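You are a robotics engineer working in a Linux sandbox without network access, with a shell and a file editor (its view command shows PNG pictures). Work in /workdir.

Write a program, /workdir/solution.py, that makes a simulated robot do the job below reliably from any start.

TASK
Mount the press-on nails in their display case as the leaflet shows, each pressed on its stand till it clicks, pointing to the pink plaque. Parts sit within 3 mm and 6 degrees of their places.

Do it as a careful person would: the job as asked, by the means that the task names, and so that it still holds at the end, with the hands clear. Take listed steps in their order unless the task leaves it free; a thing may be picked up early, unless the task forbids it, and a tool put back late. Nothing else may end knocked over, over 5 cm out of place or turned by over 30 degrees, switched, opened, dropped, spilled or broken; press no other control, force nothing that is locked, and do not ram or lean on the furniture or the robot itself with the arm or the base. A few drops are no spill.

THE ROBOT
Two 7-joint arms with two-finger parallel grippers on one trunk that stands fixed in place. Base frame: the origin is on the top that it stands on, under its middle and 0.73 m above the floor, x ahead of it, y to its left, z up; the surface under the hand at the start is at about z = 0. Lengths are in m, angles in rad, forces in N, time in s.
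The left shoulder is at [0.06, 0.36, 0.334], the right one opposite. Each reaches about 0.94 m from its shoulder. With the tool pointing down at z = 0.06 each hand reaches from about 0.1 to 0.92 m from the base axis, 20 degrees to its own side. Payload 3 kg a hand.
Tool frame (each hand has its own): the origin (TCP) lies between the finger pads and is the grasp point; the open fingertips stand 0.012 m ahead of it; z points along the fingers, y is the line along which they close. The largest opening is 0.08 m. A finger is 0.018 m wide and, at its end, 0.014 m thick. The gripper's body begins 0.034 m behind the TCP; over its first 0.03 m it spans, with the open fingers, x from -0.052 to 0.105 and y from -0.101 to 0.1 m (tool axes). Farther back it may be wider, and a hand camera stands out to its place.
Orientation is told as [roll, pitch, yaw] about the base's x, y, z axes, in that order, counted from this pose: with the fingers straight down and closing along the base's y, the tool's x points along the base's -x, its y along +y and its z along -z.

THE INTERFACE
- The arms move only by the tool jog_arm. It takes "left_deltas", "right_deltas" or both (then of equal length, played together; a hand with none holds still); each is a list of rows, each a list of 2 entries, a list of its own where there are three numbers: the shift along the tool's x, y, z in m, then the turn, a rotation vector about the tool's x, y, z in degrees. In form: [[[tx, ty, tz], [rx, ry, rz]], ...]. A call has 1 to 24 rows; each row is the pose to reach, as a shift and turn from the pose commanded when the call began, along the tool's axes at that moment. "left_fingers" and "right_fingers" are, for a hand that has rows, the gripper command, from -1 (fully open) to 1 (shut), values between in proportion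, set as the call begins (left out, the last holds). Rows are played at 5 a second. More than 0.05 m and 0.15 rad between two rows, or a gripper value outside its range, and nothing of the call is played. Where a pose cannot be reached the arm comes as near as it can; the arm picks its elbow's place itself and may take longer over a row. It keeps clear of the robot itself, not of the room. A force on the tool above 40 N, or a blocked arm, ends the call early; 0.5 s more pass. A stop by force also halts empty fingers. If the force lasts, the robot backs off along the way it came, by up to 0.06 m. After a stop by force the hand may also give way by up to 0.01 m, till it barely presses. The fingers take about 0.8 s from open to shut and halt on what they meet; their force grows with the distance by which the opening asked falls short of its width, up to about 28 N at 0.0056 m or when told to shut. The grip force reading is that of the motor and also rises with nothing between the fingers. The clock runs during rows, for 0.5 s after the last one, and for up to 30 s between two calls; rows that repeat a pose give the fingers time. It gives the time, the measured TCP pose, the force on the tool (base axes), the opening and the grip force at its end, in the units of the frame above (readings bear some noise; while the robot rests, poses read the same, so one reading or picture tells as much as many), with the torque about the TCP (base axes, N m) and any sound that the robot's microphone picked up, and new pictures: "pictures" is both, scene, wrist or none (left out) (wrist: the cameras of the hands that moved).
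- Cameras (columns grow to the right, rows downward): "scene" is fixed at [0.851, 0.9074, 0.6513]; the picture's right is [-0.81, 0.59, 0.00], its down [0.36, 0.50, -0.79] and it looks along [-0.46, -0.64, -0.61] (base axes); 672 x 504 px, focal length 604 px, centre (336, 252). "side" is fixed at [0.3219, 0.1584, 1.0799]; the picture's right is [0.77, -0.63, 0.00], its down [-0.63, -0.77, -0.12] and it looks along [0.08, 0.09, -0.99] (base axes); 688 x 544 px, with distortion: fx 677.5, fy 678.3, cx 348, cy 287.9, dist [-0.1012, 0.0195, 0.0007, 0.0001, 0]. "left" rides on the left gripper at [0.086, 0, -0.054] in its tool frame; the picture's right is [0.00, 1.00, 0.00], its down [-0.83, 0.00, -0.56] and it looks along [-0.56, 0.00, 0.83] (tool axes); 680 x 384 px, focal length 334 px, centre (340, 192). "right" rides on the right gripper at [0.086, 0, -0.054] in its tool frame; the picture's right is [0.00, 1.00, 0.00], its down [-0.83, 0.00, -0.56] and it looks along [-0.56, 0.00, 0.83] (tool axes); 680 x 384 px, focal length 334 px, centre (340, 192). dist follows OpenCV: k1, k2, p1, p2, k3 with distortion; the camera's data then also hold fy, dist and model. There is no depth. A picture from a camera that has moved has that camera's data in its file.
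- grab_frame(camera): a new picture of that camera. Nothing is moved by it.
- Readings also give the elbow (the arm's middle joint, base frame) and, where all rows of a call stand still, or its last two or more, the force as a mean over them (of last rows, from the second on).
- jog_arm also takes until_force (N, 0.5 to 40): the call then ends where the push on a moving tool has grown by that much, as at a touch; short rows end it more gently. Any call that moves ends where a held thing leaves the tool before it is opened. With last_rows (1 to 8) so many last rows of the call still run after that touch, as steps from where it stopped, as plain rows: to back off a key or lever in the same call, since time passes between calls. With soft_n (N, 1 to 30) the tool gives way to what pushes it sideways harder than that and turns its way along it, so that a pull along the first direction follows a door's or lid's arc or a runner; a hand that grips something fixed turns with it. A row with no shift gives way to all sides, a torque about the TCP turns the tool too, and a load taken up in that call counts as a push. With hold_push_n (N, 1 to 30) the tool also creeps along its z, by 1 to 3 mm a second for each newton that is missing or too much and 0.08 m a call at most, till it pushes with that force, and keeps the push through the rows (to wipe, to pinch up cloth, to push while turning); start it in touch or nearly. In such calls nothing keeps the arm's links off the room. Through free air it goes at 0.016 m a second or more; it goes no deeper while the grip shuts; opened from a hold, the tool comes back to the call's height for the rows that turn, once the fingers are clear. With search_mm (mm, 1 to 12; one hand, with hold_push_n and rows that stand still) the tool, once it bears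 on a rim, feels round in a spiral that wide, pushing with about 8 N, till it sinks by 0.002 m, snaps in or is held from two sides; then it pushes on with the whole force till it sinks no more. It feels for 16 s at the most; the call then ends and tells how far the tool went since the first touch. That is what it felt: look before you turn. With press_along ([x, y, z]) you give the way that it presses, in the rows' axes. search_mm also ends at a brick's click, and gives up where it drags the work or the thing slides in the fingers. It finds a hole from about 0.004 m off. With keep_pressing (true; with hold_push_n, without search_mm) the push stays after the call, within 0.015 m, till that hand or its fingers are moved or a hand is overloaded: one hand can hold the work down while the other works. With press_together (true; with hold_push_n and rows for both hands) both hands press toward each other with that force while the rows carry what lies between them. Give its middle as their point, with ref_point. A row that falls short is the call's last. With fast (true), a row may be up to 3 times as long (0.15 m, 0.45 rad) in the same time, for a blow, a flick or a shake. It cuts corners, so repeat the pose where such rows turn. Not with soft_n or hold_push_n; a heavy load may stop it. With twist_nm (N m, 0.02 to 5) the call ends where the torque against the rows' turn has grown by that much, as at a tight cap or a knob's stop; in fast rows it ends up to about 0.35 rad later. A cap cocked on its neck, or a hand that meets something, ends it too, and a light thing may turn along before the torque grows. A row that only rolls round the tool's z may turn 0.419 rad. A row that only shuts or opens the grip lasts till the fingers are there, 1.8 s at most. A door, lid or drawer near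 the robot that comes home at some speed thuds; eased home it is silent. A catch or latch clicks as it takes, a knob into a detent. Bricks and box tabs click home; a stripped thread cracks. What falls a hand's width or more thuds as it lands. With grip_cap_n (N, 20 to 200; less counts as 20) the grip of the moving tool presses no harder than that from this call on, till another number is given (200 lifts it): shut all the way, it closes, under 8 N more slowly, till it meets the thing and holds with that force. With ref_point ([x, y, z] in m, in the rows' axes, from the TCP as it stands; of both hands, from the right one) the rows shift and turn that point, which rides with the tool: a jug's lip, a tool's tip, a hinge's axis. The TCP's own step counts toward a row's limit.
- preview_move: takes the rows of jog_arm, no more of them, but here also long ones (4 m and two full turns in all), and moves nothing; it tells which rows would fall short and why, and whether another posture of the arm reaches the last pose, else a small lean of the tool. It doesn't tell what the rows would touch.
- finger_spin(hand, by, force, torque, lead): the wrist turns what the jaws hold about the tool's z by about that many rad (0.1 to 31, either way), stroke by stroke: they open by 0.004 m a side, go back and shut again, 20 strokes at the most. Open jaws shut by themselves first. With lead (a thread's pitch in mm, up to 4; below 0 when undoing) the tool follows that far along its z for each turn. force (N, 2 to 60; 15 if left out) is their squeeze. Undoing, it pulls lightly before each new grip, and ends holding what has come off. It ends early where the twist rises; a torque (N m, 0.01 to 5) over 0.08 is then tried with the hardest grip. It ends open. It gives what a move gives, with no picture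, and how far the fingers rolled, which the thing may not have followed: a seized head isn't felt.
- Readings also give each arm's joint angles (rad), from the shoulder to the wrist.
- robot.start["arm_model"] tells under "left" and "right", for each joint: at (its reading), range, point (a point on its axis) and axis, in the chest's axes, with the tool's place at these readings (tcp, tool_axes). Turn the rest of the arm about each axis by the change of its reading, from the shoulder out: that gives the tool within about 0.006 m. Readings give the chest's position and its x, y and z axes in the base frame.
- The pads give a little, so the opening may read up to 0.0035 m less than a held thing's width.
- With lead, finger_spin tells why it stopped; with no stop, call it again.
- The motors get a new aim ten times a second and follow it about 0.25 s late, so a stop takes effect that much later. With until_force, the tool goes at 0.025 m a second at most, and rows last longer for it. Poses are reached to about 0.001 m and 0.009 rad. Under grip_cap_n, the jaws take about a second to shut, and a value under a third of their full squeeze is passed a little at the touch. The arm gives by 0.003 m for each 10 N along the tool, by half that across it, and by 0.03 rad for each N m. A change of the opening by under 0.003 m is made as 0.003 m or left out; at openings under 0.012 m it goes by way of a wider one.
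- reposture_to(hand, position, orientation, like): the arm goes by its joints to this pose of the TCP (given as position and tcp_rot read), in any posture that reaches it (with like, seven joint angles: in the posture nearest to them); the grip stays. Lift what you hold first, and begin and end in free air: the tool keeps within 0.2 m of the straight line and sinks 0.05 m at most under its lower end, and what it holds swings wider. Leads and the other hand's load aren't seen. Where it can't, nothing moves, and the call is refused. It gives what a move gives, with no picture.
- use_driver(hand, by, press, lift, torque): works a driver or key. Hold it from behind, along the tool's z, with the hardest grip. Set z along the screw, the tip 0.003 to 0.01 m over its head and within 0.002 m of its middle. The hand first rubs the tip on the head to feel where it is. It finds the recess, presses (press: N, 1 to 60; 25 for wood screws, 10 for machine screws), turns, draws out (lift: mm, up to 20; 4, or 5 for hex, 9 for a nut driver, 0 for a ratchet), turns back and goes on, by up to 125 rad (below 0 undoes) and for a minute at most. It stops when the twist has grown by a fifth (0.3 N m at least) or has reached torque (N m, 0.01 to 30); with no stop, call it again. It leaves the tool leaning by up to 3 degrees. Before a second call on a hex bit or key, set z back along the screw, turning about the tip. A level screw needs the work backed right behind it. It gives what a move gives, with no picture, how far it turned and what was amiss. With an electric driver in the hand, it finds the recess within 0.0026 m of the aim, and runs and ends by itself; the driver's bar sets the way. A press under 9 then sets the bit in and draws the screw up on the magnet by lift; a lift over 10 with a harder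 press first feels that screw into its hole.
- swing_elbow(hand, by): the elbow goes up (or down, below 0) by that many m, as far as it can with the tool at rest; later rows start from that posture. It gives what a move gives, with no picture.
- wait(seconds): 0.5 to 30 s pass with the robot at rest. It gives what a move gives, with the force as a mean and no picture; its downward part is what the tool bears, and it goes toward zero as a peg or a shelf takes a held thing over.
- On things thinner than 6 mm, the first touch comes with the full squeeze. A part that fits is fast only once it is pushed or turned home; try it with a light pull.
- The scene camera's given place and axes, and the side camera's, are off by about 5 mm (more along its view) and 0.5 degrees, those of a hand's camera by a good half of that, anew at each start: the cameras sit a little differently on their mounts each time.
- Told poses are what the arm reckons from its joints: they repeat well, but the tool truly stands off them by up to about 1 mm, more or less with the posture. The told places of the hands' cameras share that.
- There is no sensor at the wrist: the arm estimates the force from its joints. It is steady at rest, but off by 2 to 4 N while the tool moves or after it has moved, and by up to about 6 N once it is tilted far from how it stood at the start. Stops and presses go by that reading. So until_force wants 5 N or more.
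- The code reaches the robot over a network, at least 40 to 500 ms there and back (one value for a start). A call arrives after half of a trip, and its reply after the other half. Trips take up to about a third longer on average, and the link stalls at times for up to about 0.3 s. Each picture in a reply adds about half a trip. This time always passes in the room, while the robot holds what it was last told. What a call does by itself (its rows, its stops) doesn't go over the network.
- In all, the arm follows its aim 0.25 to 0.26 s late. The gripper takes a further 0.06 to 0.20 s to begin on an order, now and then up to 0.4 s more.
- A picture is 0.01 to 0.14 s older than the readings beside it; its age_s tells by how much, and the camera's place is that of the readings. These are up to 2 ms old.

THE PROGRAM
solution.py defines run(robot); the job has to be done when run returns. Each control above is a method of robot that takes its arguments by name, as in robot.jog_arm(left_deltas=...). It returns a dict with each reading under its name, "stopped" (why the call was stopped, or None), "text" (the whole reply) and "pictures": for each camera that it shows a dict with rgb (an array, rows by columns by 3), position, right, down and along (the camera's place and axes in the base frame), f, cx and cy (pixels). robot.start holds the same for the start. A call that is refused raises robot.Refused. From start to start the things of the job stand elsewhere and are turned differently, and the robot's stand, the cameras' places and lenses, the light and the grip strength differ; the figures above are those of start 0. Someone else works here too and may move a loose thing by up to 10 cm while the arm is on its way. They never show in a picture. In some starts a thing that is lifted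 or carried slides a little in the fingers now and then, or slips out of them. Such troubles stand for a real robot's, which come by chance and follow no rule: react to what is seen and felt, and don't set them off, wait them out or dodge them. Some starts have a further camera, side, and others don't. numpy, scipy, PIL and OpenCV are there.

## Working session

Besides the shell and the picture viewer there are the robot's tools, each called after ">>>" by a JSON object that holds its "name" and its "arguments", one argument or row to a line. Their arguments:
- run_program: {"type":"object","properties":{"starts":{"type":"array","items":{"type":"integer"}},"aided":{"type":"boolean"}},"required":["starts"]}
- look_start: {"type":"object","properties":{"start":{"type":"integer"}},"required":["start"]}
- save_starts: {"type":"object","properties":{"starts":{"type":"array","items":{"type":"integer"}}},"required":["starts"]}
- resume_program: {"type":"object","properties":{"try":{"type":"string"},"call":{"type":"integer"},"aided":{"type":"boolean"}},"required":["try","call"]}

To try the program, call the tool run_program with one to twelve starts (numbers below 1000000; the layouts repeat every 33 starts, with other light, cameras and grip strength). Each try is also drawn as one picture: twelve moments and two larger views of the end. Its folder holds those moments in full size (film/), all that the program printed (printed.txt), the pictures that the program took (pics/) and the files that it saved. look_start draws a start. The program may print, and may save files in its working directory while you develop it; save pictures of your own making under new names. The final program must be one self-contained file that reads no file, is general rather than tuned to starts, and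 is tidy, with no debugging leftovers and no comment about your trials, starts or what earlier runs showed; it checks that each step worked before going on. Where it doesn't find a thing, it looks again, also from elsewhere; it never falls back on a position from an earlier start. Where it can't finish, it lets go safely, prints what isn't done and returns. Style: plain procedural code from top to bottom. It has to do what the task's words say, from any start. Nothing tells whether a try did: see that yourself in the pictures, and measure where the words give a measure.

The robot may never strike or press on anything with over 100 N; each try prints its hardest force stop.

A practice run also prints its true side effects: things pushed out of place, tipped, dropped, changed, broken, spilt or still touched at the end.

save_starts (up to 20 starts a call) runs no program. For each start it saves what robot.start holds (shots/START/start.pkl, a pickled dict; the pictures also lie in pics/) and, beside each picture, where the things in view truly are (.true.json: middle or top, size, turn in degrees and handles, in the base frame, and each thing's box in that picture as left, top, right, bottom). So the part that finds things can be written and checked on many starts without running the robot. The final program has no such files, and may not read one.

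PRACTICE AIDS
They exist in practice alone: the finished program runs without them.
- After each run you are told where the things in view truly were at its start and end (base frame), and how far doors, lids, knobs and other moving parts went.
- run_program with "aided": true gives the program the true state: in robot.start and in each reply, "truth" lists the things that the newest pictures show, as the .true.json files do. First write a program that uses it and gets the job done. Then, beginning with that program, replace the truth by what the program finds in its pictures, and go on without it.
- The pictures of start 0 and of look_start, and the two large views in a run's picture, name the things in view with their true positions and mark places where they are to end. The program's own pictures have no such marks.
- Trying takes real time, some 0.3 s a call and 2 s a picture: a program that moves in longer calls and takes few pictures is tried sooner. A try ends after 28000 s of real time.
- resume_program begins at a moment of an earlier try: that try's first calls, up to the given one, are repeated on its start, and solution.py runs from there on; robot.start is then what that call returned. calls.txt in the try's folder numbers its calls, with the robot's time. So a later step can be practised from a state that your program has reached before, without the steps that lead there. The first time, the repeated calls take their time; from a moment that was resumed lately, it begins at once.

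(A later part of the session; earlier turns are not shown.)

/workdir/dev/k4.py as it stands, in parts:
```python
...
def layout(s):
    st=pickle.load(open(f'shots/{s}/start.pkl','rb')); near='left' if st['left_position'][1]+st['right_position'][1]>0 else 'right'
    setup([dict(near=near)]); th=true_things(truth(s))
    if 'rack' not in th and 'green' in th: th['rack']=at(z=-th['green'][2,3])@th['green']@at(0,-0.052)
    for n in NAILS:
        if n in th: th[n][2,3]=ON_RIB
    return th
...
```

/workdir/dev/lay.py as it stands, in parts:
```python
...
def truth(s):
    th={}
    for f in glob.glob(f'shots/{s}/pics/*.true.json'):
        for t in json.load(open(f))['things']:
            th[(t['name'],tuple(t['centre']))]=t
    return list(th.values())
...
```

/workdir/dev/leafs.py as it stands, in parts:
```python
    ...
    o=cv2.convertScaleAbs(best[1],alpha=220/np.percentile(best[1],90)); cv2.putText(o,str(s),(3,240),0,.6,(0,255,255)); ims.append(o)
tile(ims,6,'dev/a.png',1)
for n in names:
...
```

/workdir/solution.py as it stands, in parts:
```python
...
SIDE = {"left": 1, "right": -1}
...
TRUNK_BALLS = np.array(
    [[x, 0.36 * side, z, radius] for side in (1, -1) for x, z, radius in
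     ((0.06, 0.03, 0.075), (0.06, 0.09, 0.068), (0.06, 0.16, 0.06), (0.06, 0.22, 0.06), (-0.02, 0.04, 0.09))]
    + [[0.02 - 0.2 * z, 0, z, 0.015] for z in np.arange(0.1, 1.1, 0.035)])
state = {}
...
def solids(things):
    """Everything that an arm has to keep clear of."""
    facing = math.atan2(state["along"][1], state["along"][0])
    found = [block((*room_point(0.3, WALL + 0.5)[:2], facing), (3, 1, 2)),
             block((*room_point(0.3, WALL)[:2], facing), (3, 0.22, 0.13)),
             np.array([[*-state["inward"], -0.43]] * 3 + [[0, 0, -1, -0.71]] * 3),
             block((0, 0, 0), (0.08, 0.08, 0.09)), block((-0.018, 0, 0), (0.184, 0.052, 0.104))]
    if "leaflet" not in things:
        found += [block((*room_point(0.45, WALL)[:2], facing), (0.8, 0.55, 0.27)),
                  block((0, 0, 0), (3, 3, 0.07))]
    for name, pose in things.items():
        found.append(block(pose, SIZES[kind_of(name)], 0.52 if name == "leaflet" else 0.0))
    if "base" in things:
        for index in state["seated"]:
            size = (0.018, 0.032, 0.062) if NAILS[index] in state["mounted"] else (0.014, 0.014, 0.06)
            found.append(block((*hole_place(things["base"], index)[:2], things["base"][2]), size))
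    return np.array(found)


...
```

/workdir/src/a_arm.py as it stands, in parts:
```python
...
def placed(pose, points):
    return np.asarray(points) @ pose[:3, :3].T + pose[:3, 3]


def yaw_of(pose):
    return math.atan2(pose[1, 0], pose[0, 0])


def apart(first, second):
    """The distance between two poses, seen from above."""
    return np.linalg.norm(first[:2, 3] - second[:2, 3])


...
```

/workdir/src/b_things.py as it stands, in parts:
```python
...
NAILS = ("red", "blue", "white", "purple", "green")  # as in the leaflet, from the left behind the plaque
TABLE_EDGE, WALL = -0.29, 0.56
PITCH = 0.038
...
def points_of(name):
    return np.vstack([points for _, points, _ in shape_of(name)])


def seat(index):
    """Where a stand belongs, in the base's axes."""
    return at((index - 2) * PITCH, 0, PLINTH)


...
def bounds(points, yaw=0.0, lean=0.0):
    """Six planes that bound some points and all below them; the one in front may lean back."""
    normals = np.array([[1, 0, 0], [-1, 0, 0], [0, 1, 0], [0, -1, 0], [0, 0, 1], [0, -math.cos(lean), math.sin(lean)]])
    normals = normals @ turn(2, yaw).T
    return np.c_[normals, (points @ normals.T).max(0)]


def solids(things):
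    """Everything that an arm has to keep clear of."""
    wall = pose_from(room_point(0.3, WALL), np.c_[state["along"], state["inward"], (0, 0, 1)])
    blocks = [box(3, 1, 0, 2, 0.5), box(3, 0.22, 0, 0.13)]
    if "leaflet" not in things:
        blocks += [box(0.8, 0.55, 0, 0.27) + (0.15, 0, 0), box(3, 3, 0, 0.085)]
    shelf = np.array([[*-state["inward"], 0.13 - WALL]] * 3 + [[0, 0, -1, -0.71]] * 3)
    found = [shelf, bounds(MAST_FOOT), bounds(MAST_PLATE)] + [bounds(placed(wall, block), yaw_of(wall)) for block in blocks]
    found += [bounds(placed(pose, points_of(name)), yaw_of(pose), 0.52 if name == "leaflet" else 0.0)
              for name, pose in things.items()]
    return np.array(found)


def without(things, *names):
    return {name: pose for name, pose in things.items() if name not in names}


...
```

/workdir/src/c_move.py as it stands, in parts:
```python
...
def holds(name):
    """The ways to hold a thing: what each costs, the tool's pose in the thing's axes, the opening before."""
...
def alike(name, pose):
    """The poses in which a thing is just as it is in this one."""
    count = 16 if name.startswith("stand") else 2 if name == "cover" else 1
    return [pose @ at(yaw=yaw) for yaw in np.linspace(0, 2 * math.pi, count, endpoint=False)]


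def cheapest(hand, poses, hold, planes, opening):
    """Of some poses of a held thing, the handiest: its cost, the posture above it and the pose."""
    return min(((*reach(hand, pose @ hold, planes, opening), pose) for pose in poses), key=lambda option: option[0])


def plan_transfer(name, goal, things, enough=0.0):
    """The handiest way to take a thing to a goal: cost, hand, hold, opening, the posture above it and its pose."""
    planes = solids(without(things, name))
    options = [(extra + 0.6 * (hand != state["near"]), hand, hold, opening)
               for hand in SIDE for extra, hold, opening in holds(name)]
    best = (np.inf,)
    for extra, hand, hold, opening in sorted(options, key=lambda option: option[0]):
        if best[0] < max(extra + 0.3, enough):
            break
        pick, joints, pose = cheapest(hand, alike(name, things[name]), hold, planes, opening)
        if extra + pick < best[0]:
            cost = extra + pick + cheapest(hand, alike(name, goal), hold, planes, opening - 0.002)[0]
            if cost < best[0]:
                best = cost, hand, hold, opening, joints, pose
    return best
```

View /workdir/start0/pics/000_scene.png

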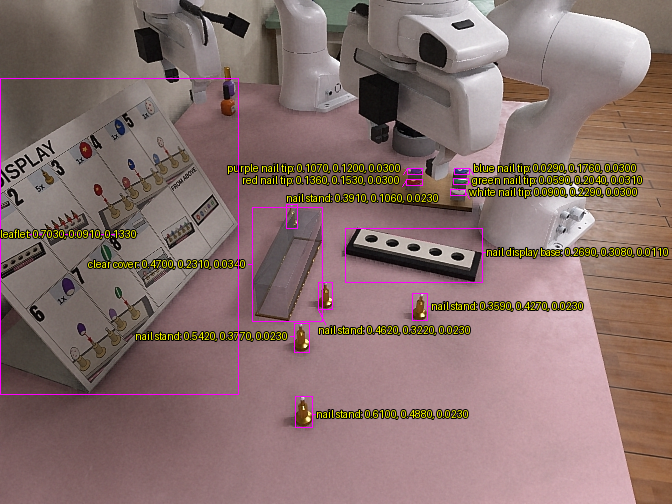

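```bash
cd /workdir; python3 - <<'E'
import re
p='src/b_things.py'; s=open(p).read()
s=s.replace('''    found += [bounds(placed(pose, points_of(name)), yaw_of(pose), 0.52 if name == "leaflet" else 0.0)
              for name, pose in things.items()]
    return np.array(found)
''','''    for name, pose in things.items():
        points = points_of(name)
        if name in STANDS and is_upright(pose):
            points = points[np.linalg.norm(points[:, :2], axis=1) < 0.007]
        found.append(bounds(placed(pose, points), yaw_of(pose), 0.52 if name == "leaflet" else 0.0))
    return np.array(found)
''')
s=s.replace('''TABLE_EDGE, WALL''','''STANDS = tuple(f"stand {number}" for number in range(5))
TABLE_EDGE, WALL''',1)
s=s.replace('''def seat(index):''','''def is_upright(pose):
    return pose[2, 2] > 0.9


def seat(index):''')
open(p,'w').write(s)
p='src/c_move.py'; s=open(p).read()
s=s.replace('''    planes = solids(without(things, name))
    options''','''    planes = solids(without(things, name, *(stand for stand in STANDS if stand in things and apart(things[stand], goal) < 0.005)))
    options''')
open(p,'w').write(s)
p='dev/k4.py'; s=open(p).read()
s=s.replace("@at(0,-0.052)","@at(0,0.052)")
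open(p,'w').write(s)
E
cd dev; (python3 k4.py 0 > /tmp/k0.txt & python3 k4.py 1 > /tmp/k1.txt; wait); sort -n /tmp/k0.txt /tmp/k1.txt
```

```text
0 l 1.0 0.8 0.1 0.0 0.7 | 2.0 1.0 0.7 0.2 0.1 | (---- r1.6 ----) (---- r4.8 l9.3) (---- r4.1 r3.0) r2.7 r2.3 | r1.4 5s
1 l 0.0 0.0 0.0 0.0 0.8 | 0.3 0.3 0.3 0.3 0.3 | (r1.1 l0.9 r1.0) r1.2 r1.9 r1.4 r1.0 | r0.7 7s
2 r 1.6 0.1 0.0 0.5 0.0 | 0.1 0.1 0.6 0.6 0.6 | l1.2 r3.6 l2.6 l2.5 (---- r1.9 l2.2) | l1.6 6s
3 l 0.0 0.0 0.0 0.0 0.0 | 2.4 2.2 1.9 1.4 1.2 | (---- l0.6 ----) (---- l1.8 l10.9) (l3.4 l0.7 l4.9) l3.5 l2.8 | l3.7 7s
4 l 0.0 0.0 0.5 0.3 0.1 | 1.1 1.2 1.5 2.1 inf | r2.5 l8.0 (---- ---- r4.1) (---- r1.1 ----) (---- ---- ----) | l4.3 6s
5 l 0.0 0.0 0.0 0.5 0.0 | 0.2 0.4 0.7 1.0 1.2 | r1.1 r2.6 r2.0 (---- ---- r2.8) l5.8 | r1.5 5s
6 l 0.0 0.0 0.0 0.0 0.0 | 0.1 0.1 0.2 0.2 0.6 | r1.1 r1.8 r1.2 (---- l2.6 r1.4) r2.7 | r0.6 6s
7 l 0.7 1.4 0.0 0.0 1.1 | 0.6 0.2 0.1 0.1 0.1 | l1.1 (---- ---- r1.2) l2.1 l1.3 r1.4 | r0.6 8s
8 r 1.2 inf 1.0 0.4 0.7 | 0.1 0.1 0.1 0.1 0.1 | r1.1 r1.3 r1.7 r1.6 r1.8 | l0.6 6s
9 r 0.0 inf 1.5 0.0 0.0 | 0.1 0.1 0.1 0.1 0.1 | r2.4 r2.5 r3.4 r1.7 r1.3 | ---- 8s
10 l 0.6 0.2 0.0 0.9 0.0 | 0.1 0.1 0.1 0.1 0.1 | l1.1 l1.6 r1.2 r1.2 r1.0 | l1.6 7s
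11 r 1.3 0.0 0.0 0.0 0.1 | 0.1 0.1 0.1 0.1 0.1 | r1.6 r2.2 r3.9 r2.6 r3.1 | l0.6 8s
12 l 2.2 2.2 0.0 1.0 0.0 | 0.1 0.1 0.1 0.2 0.2 | l0.5 l1.3 (l1.7 r1.2 l0.7) l0.3 l3.2 | l1.8 6s
13 l 0.0 0.7 0.1 0.6 0.6 | 0.1 0.1 0.1 0.1 0.1 | r1.3 r2.3 r2.7 r2.1 r1.5 | r0.6 6s
14 l 0.4 0.1 0.2 0.4 0.0 | 0.1 0.1 0.1 0.1 0.1 | r1.2 (---- ---- r1.2) r1.4 r1.0 (---- l4.1 l1.2) | r0.6 7s
15 r 4.6 0.1 0.0 0.1 inf | 0.4 0.2 0.1 0.1 0.1 | r3.5 r3.4 r1.9 r0.8 r0.3 | l0.6 6s
16 r 0.0 0.0 0.7 inf 0.7 | 0.1 0.1 0.1 0.1 0.1 | r0.5 r0.7 r1.9 r1.8 r2.4 | r0.7 7s
17 l 0.9 0.0 0.0 0.0 0.0 | 0.2 0.1 0.3 0.6 0.8 | r1.8 r2.8 l4.1 (---- ---- l1.5) r3.1 | l0.2 7s
18 r 0.5 0.0 2.3 1.9 0.0 | 0.4 0.3 0.3 0.3 0.1 | r2.7 r3.1 l2.9 r3.9 r3.4 | l1.0 6s
19 r 0.8 0.0 0.8 0.0 0.3 | 0.1 0.1 0.1 0.1 0.1 | l1.3 r4.8 l2.8 r3.2 r2.4 | l0.6 7s
20 l 1.2 1.9 0.6 0.0 0.0 | 2.5 1.3 1.1 1.2 1.1 | (---- l0.8 ----) r2.9 r2.9 r3.1 r2.4 | l5.1 6s
21 r 0.0 1.0 0.0 0.0 0.6 | 0.2 0.1 0.1 0.6 1.7 | r3.3 r3.7 r4.1 (---- r0.0 ----) (---- r0.9 ----) | l0.6 6s
22 r 0.1 0.9 0.0 1.5 0.1 | 0.1 0.1 0.1 0.1 0.1 | r2.2 r2.6 r2.7 r2.7 r3.1 | l0.6 6s
23 l 0.3 0.0 0.1 0.0 0.0 | 2.2 1.5 0.9 0.7 0.3 | (---- l0.6 ----) l5.4 r2.9 r1.5 r1.0 | r1.9 6s
24 l 0.6 0.0 0.5 0.1 0.0 | 0.1 0.1 0.1 0.1 0.1 | r1.1 (---- ---- r1.2) r1.4 r1.4 r1.5 | r0.6 7s
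25 l 0.0 0.0 0.5 0.0 0.0 | 0.2 0.5 0.9 1.6 2.3 | r1.2 r2.1 l5.1 l4.6 (---- l0.2 ----) | r1.7 6s
26 r 0.7 0.0 0.1 inf 0.0 | 0.9 0.9 1.0 1.1 2.3 | r3.4 r3.3 r6.4 (---- r0.0 l2.9) (---- r0.3 l3.1) | l3.6 6s
27 l 0.0 0.0 0.1 0.4 0.0 | 0.2 0.3 0.3 0.3 0.6 | r1.2 l3.3 r1.9 r1.2 r1.4 | r0.8 6s
28 l 0.8 0.2 0.0 0.0 0.3 | 0.4 0.6 0.6 0.7 0.8 | r2.7 (---- ---- r2.0) r2.5 r3.6 (---- l2.4 r2.6) | ---- 7s
29 l 0.0 0.1 0.5 0.0 0.2 | 0.1 0.1 0.1 0.1 0.1 | r1.8 r1.6 r1.2 l4.5 r1.0 | l0.1 7s
30 r 0.0 0.0 0.3 inf 0.8 | 0.1 0.1 0.1 0.1 0.1 | r0.5 r0.6 r0.8 r0.3 r0.9 | r0.8 7s
31 r 0.0 0.7 0.5 0.7 0.7 | 0.1 0.3 0.8 1.1 2.0 | r2.8 r3.0 r3.4 r4.7 (---- r0.2 ----) | l1.5 5s
32 l 0.0 0.8 0.6 0.2 0.0 | 0.1 0.1 0.1 0.1 0.1 | r1.4 r2.0 r1.2 l1.1 l0.8 | r0.6 7s
```

```bash
cd /workdir
cd dev; cat > k5.py <<'E'
from k4 import *
ims=[]
for s in (8,9,15,16,26,30,28,4):
    th=layout(s); im=np.full((420,420,3),255,np.uint8)
    P=lambda p:(int(210-(p[1]-.2*SIDE[state['near']])*520),int(330-p[0]*520))
    for b in TRUNK_BALLS[:10]: cv2.circle(im,P(b),int(b[3]*520),(200,200,200),1)
    for pts in (MAST_FOOT,MAST_PLATE): cv2.polylines(im,[cv2.convexHull(np.int32([P(p) for p in pts]))],True,(150,150,150))
    for n,p in th.items():
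        c=(0,0,0)
        if n in STANDS:
            f1=lambda t:min(e+cheapest(h,alike('stand',th[n]),hold,solids(without(t,n)),w)[0] for h in SIDE for e,hold,w in holds(n))
            v=f1(th)
            if v>3: c=(0,0,255); print(s,n,p[:2,3].round(3).tolist(),'%.1f'%v,'no cover %.1f'%f1(without(th,'cover')),'no stands %.1f'%f1(without(th,*STANDS)),'leaflet only %.1f'%f1({'leaflet':th['leaflet']}))
        cv2.polylines(im,[cv2.convexHull(np.int32([P(q) for q in placed(p,points_of(n))]))],True,{'cover':(255,100,0),'base':(0,120,0)}.get(n,c),2 if c[2] else 1)
    cv2.putText(im,str(s),(5,20),0,.7,(0,0,0)); ims.append(im)
cv2.imwrite('dev/a.png',np.vstack([np.hstack(ims[:4]),np.hstack(ims[4:])]))
E
python3 k5.py
```

```text
8 stand 1 [0.114, -0.247] inf no cover inf no stands inf leaflet only inf
9 stand 1 [0.079, -0.046] inf no cover inf no stands inf leaflet only inf
15 stand 0 [0.202, -0.326] 4.6 no cover 4.6 no stands 4.6 leaflet only 2.3
15 stand 4 [0.124, -0.237] inf no cover 1.6 no stands 1.3 leaflet only 1.3
16 stand 3 [0.169, -0.324] inf no cover inf no stands inf leaflet only inf
26 stand 3 [0.1, -0.242] inf no cover inf no stands inf leaflet only inf
30 stand 3 [0.104, 0.0] inf no cover inf no stands inf leaflet only inf
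```

View /workdir/dev/a.png

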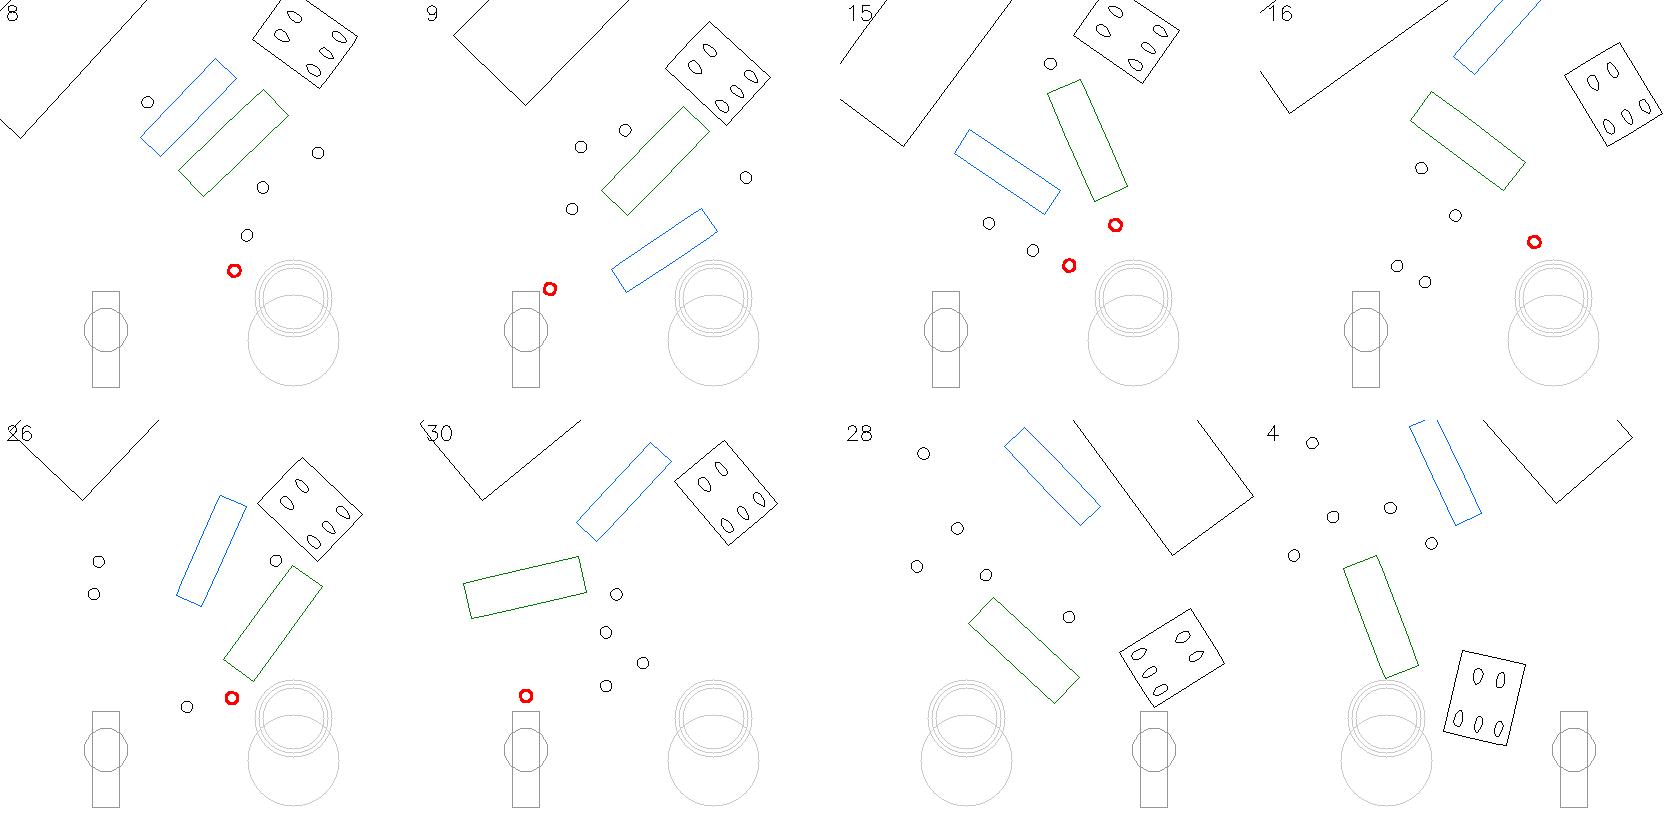

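```bash
cd /workdir; cat dev/exp_nail.py | head -70; cat dev/t7.py; sed -n 1,60p dev/t4.py; ls runs; python3 -c "
import pickle;T=pickle.load(open('runs/023_start33/truth.pkl','rb'));print(T[0]);print([t for t in T if 'tip' in t['name']][0])"
```

```text
def run(robot):
    robot=Logged(robot); init(robot)
    h='left'
    B=np.array([0.3355,0.227]); a=np.radians(-142.3); ex=np.array([np.cos(a),np.sin(a)])
    N={'red':([0.301,-0.035],-120),'blue':([0.192,-0.043],-120),'white':([0.236,0.024],60),'purple':([0.282,-0.075],60),'green':([0.212,-0.009],-120)}
    for k,(col,(z,cap)) in enumerate(zip(N,PARAMS)):
        n=np.array([*N[col][0],z]); Rn=down(np.radians(-30)); y=Rn[:,1]
        goto(robot,h,n+[0,0,0.09],Rn,fingers=1-0.025/0.04)
        goto(robot,h,n+[0,0,0.02],Rn)
        goto(robot,h,n*[1,1,0]+[0,0,0.038],Rn)
        r=snap(robot,h,'o'+col); c1,c2=lateral(r['pictures'][h]['rgb'],col); off=(c1-c2)/333.5*0.1
        p=pose(h)[0]+y*off
        goto(robot,h,n+y*((p-n)@y),Rn)
        nudge(robot,h,p,y)
        p0=pose(h)[0]
        grip(robot,h,0,pics='wrist',grip_cap_n=cap); print(col,z,cap,'off %.2f moved %.2f'%(off*1e3,(pose(h)[0]-p0)@y*1e3),'grip',tru(S['r'],col),S['r'][h+'_width'],S['r'][h+'_grasp_force'])
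        pc,Rc=S['cmd'][h]
        goto(robot,h,pc+[0,0,0.012],Rc,step=0.003); print(' lift',tru(S['r'],col),pose(h)[0][2])
        goto(robot,h,n+[0,0,0.08],Rn,pics='wrist'); print(' lift',tru(S['r'],col),pose(h)[0][2])
        H=B+ex*0.038*(k-2); R=down(np.radians(-52.3 if N[col][1]<0 else -232.3))
        if N[col][1]>0: goto(robot,h,[*H,0.12],down(np.radians(-140)))
        goto(robot,h,[*H,0.12],R)
        p=np.array([*H,z+0.036])
        goto(robot,h,p,R); settle(robot,h,p,R,1)
        r=snap(robot,h,'over'+col); print(' over',H.round(4),tru(r,col))
        pc,Rc=S['cmd'][h]
        for i in range(8):
            pc,Rc=S['cmd'][h]
            goto(robot,h,pc-[0,0,0.005 if i==0 else 0.0015],Rc,step=0.004); print('  ',pose(h)[0][2],S['r'][h+'_wrist_force'][2],tru(S['r'],col))
            if 'click' in S['r']['text'] or S['r'][h+'_wrist_force'][2]>26: break
        show(' press',h)
        grip(robot,h,0.022)
        goto(robot,h,[*H,0.12],R,pics='wrist'); print(' up',tru(S['r'],col))
        if N[col][1]>0: goto(robot,h,[*H,0.12],down(np.radians(-140)))
from off import *
ims=[]
for s,ks in ((36,(1,2,6)),(38,(2,3,6)),(43,(1,2,6))):
    vs,th=prepared(s,lambda r:r['tag'] in('survey','leaflet'))
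    for k in ks:
        v=vs[k]; v['open'][:]=1
        ims.append(draw(v,[(shape_of(n),p) for n,p in th.items() if n in('leaflet','cover')]+[(shape_of(n),p,(0,0,255)) for n,p in th.items() if 'stand' in n]))
tile(ims,3,'a.png',.9)
from sf import *
B=[];C=[]
for s in range(33,45):
    vs,th=prepared(s,lambda r:r['tag'].startswith(('hover base','hover cover')))
    for v in vs:
        if 'base' in v['tag']: B.append(dict(views=[slim(v,'dark','white','plaque')],guess=th['base'],true=th['base'],spread=[.003,.003,.0007,.002,.002,.03]))
        else: C.append(dict(views=[slim(v,'cover')],guess=th['cover'],true=th['cover'],spread=[.003,.003,.0005,.002,.002,.03]))
mk=lambda p,v,G:[part("dark", box(p[0], p[1], p[2], p[2]),.014), part("plaque",box(p[3], p[4], p[2], p[2], p[5]),.014),part("white", box(p[6], p[7], p[8], p[8]),.007)]+[part("dark", rings((p[9], p[8]), x=i * p[10]), -0.007) for i in range(-2, 3)]
p=shapefit(mk,np.array([.226,.07,.014,.1,.007,-.031,.204,.047,.021,.0115,.038]),[.001,.001,.001,.01,.003,.004,.003,.003,.0001,.001,.001],B,6,(12,8,5,3,2,2))
E=report(B)
ims=[draw(G['views'][0],[(mk(p,0,0),G['pose'])],around(G['views'][0],G['pose'],440,260),2) for G in B[3:9:3]]
mk=lambda p,v,G:[part("cover", box(p[0], p[1], 0, p[2]))]
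p=shapefit(mk,np.array([.21,.054,.068]),[.001,.001,.0005],C,5)
E=report(C); print(E)
ims+=[draw(G['views'][0],[(mk(p,0,0),G['pose'])],(230,0,220,384),1.35) for G in C[:6]]
cv2.imwrite('a.png',np.vstack([np.hstack(ims[:2]),np.hstack(ims[2:])[:,:1760]]))
003_start9
004_start4
005_start10
006_start10
007_start10
008_start10
009_start10
010_start10
011_start10
012_start10
013_start10
014_start10
015_start10
016_start10
017_start121
017_start154
017_start187
017_start22
017_start55
017_start88
018_start5
019_start10
020_start10
021_start5
022_start5
022_start6
023_start33
023_start34
023_start35
023_start36
023_start37
023_start38
023_start39
023_start40
023_start41
023_start42
023_start43
023_start44
{'name': 'nail display base', 'centre': [0.269, 0.308, 0.011], 'size': [0.226, 0.07, 0.021], 'yaw': -54.0, 'tilt': 0, 'foot_top_z': [0.0, 0.021]}
{'name': 'red nail tip', 'centre': [0.136, 0.153, 0.03], 'size': [0.018, 0.028, 0.006], 'yaw': -137.0, 'tilt': 0, 'foot_top_z': [0.027, 0.033]}
```

```bash
cd /workdir; cat dev/t5.py dev/t6b.py; grep -h -i -E "heard|left the tool" runs/*/log.txt | cut -c1-520 | tail -6
```

```text
from sf import *
N=[]
for s in range(33,45):
    vs,th=prepared(s,lambda r:r['tag'].split()[-1] in NAILS)
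    for n in NAILS:
        u=[v for v in vs if v['tag'].split()[-1]==n]
        if len(u)<2: continue
        for v in u:
            if n=='white': v['tints']['white']=v['tints']['white']+v['tints']['dark']
        t=th[n].copy(); t[2,3]=.0302
        N.append(dict(views=[slim(v,n,'white') for v in u],guess=t,true=t,spread=[.002,.002,.0005,.002,.002,.02],n=n))
Y=np.array([.014,.0125,.009,.003,-.003,-.0075,-.011,-.014])
def mk(p,v,G):
    share=p[0:8]*100; w=p[8+NAILS.index(G['n'])]; top,drop,bend,thick,q,L=p[13:19]; y=Y.copy(); y[0]=L; y[-1]=-L
    P=np.array([[[a*share[i]*w/2,y[i],top-drop*(a*share[i])**2-q*(a*share[i])**4-bend*(y[i]/.014)**2-t] for a in np.linspace(0,1,4) for t in (0,thick)] for i in range(8)])
    pieces=[('purple',P[:6]),('white',P[5:])] if G['n']=='purple' else [(G['n'],P)]
    return [part(t,Q.reshape(-1,3)*(s,1,1)) for t,Q in pieces for s in (1,-1)]
p0=np.r_[np.array([.5,.78,.95,1,.92,.75,.5,.1])/100,[.018,.015,.016,.015,.014],.0032,.0055,0,.0005,0,.014]
p=shapefit(mk,p0,np.r_[[.002,.002,.001,.00005,.001,.002,.002,.001],[.0005]*5,.0003,.001,.001,.0005,.002,.0003],N,8,verbose=False)
print(p[:8]*100,p[8:]*1000)
E=report(N)
for n in NAILS: print(n,end=' '); report([G for G in N if G['n']==n])
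ims=[draw(G['views'][1],[(mk(p,0,G),G['pose'])],around(G['views'][1],G['pose'],76,110),3) for G in N[::2][:24]]
tile(ims,8,'a.png')

d=np.array([G['views'][0]['tool'][:3,0]@G['true'][:3,1]>0 for G in N]); print(E[d].mean(0),E[~d].mean(0),E[d].std(0),E[~d].std(0))
for k in (0,1):
  D=[]
  for G in N:
    v=G['views'][k]; pose,ag=fit([v],mk(p,v,G),G['guess'],[.002,.002,.0001,.002,.002,.02]); D.append(between(G['pose'],pose)*1000)
  print(k,np.mean(D,0),np.std(D,0),np.abs(D).max(0))
from off import *
def err(p,t): d=between(t,p); return '%5.1f %5.1f %4.1f'%(d[0]*1000,d[1]*1000,math.degrees(d[5]))
for s in range(33,45):
    vs,th=prepared(s,lambda r:r['tag'] in('survey','leaflet')); n='leaflet'
    c=search(vs,n,at(),.45*state['along']+.45*state['inward'],.25,1); o=[err(c[0][0],th[n])]
    for R in ((40,30,20,12,8,5,3),(60,40,40,25,25,12,8,5,3)):
        p,ag=fit(vs,shape_of(n),c[0][0],[.05,.05,0,0,0,.1],R); o.append(err(p,th[n])+' %.2f'%ag)
    print(s,' | '.join(o))
22 jog_arm {'left_deltas': (1, [[0.0, -0.0, 0.0015], [0.0, 0.0, 0.0]])} -> 115.4 [0.3954, 0.2738, 0.0584] [0.0, 0.002, -0.918] F [-2.2, -1.4, 11.9] 0.0154 [-1.529, -0.44, 2.056, 2.759, 1.182, 0.419, -1.497] ['heard: snap'] ['heard']
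45 jog_arm {'left_deltas': (1, [[0.0, -0.0, 0.0015], [0.0, 0.0, 0.0]])} -> 140.3 [0.3657, 0.2501, 0.058] [0.0, 0.0, -0.916] F [-1.7, -0.5, 6.8] 0.013 [-0.499, 0.169, 0.651, 2.889, -0.717, 0.157, -0.061] ['heard: snap'] ['heard']
32 jog_arm {'right_deltas': (2, [[0.0, 0.0, -0.06], [0.0, 0.0, 0.0]])} -> 48.1 [0.4612, -0.3822, 0.128] [0.0, 0.0, 0.002] F [-1.1, 1.3, -1.5] 0.0 [-0.326, -0.009, 0.272, 2.724, 0.007, 0.426, -0.063] ['stopped in row 2 (right hand): the held thing left the tool; the commanded pose is now the measured one'] []
```

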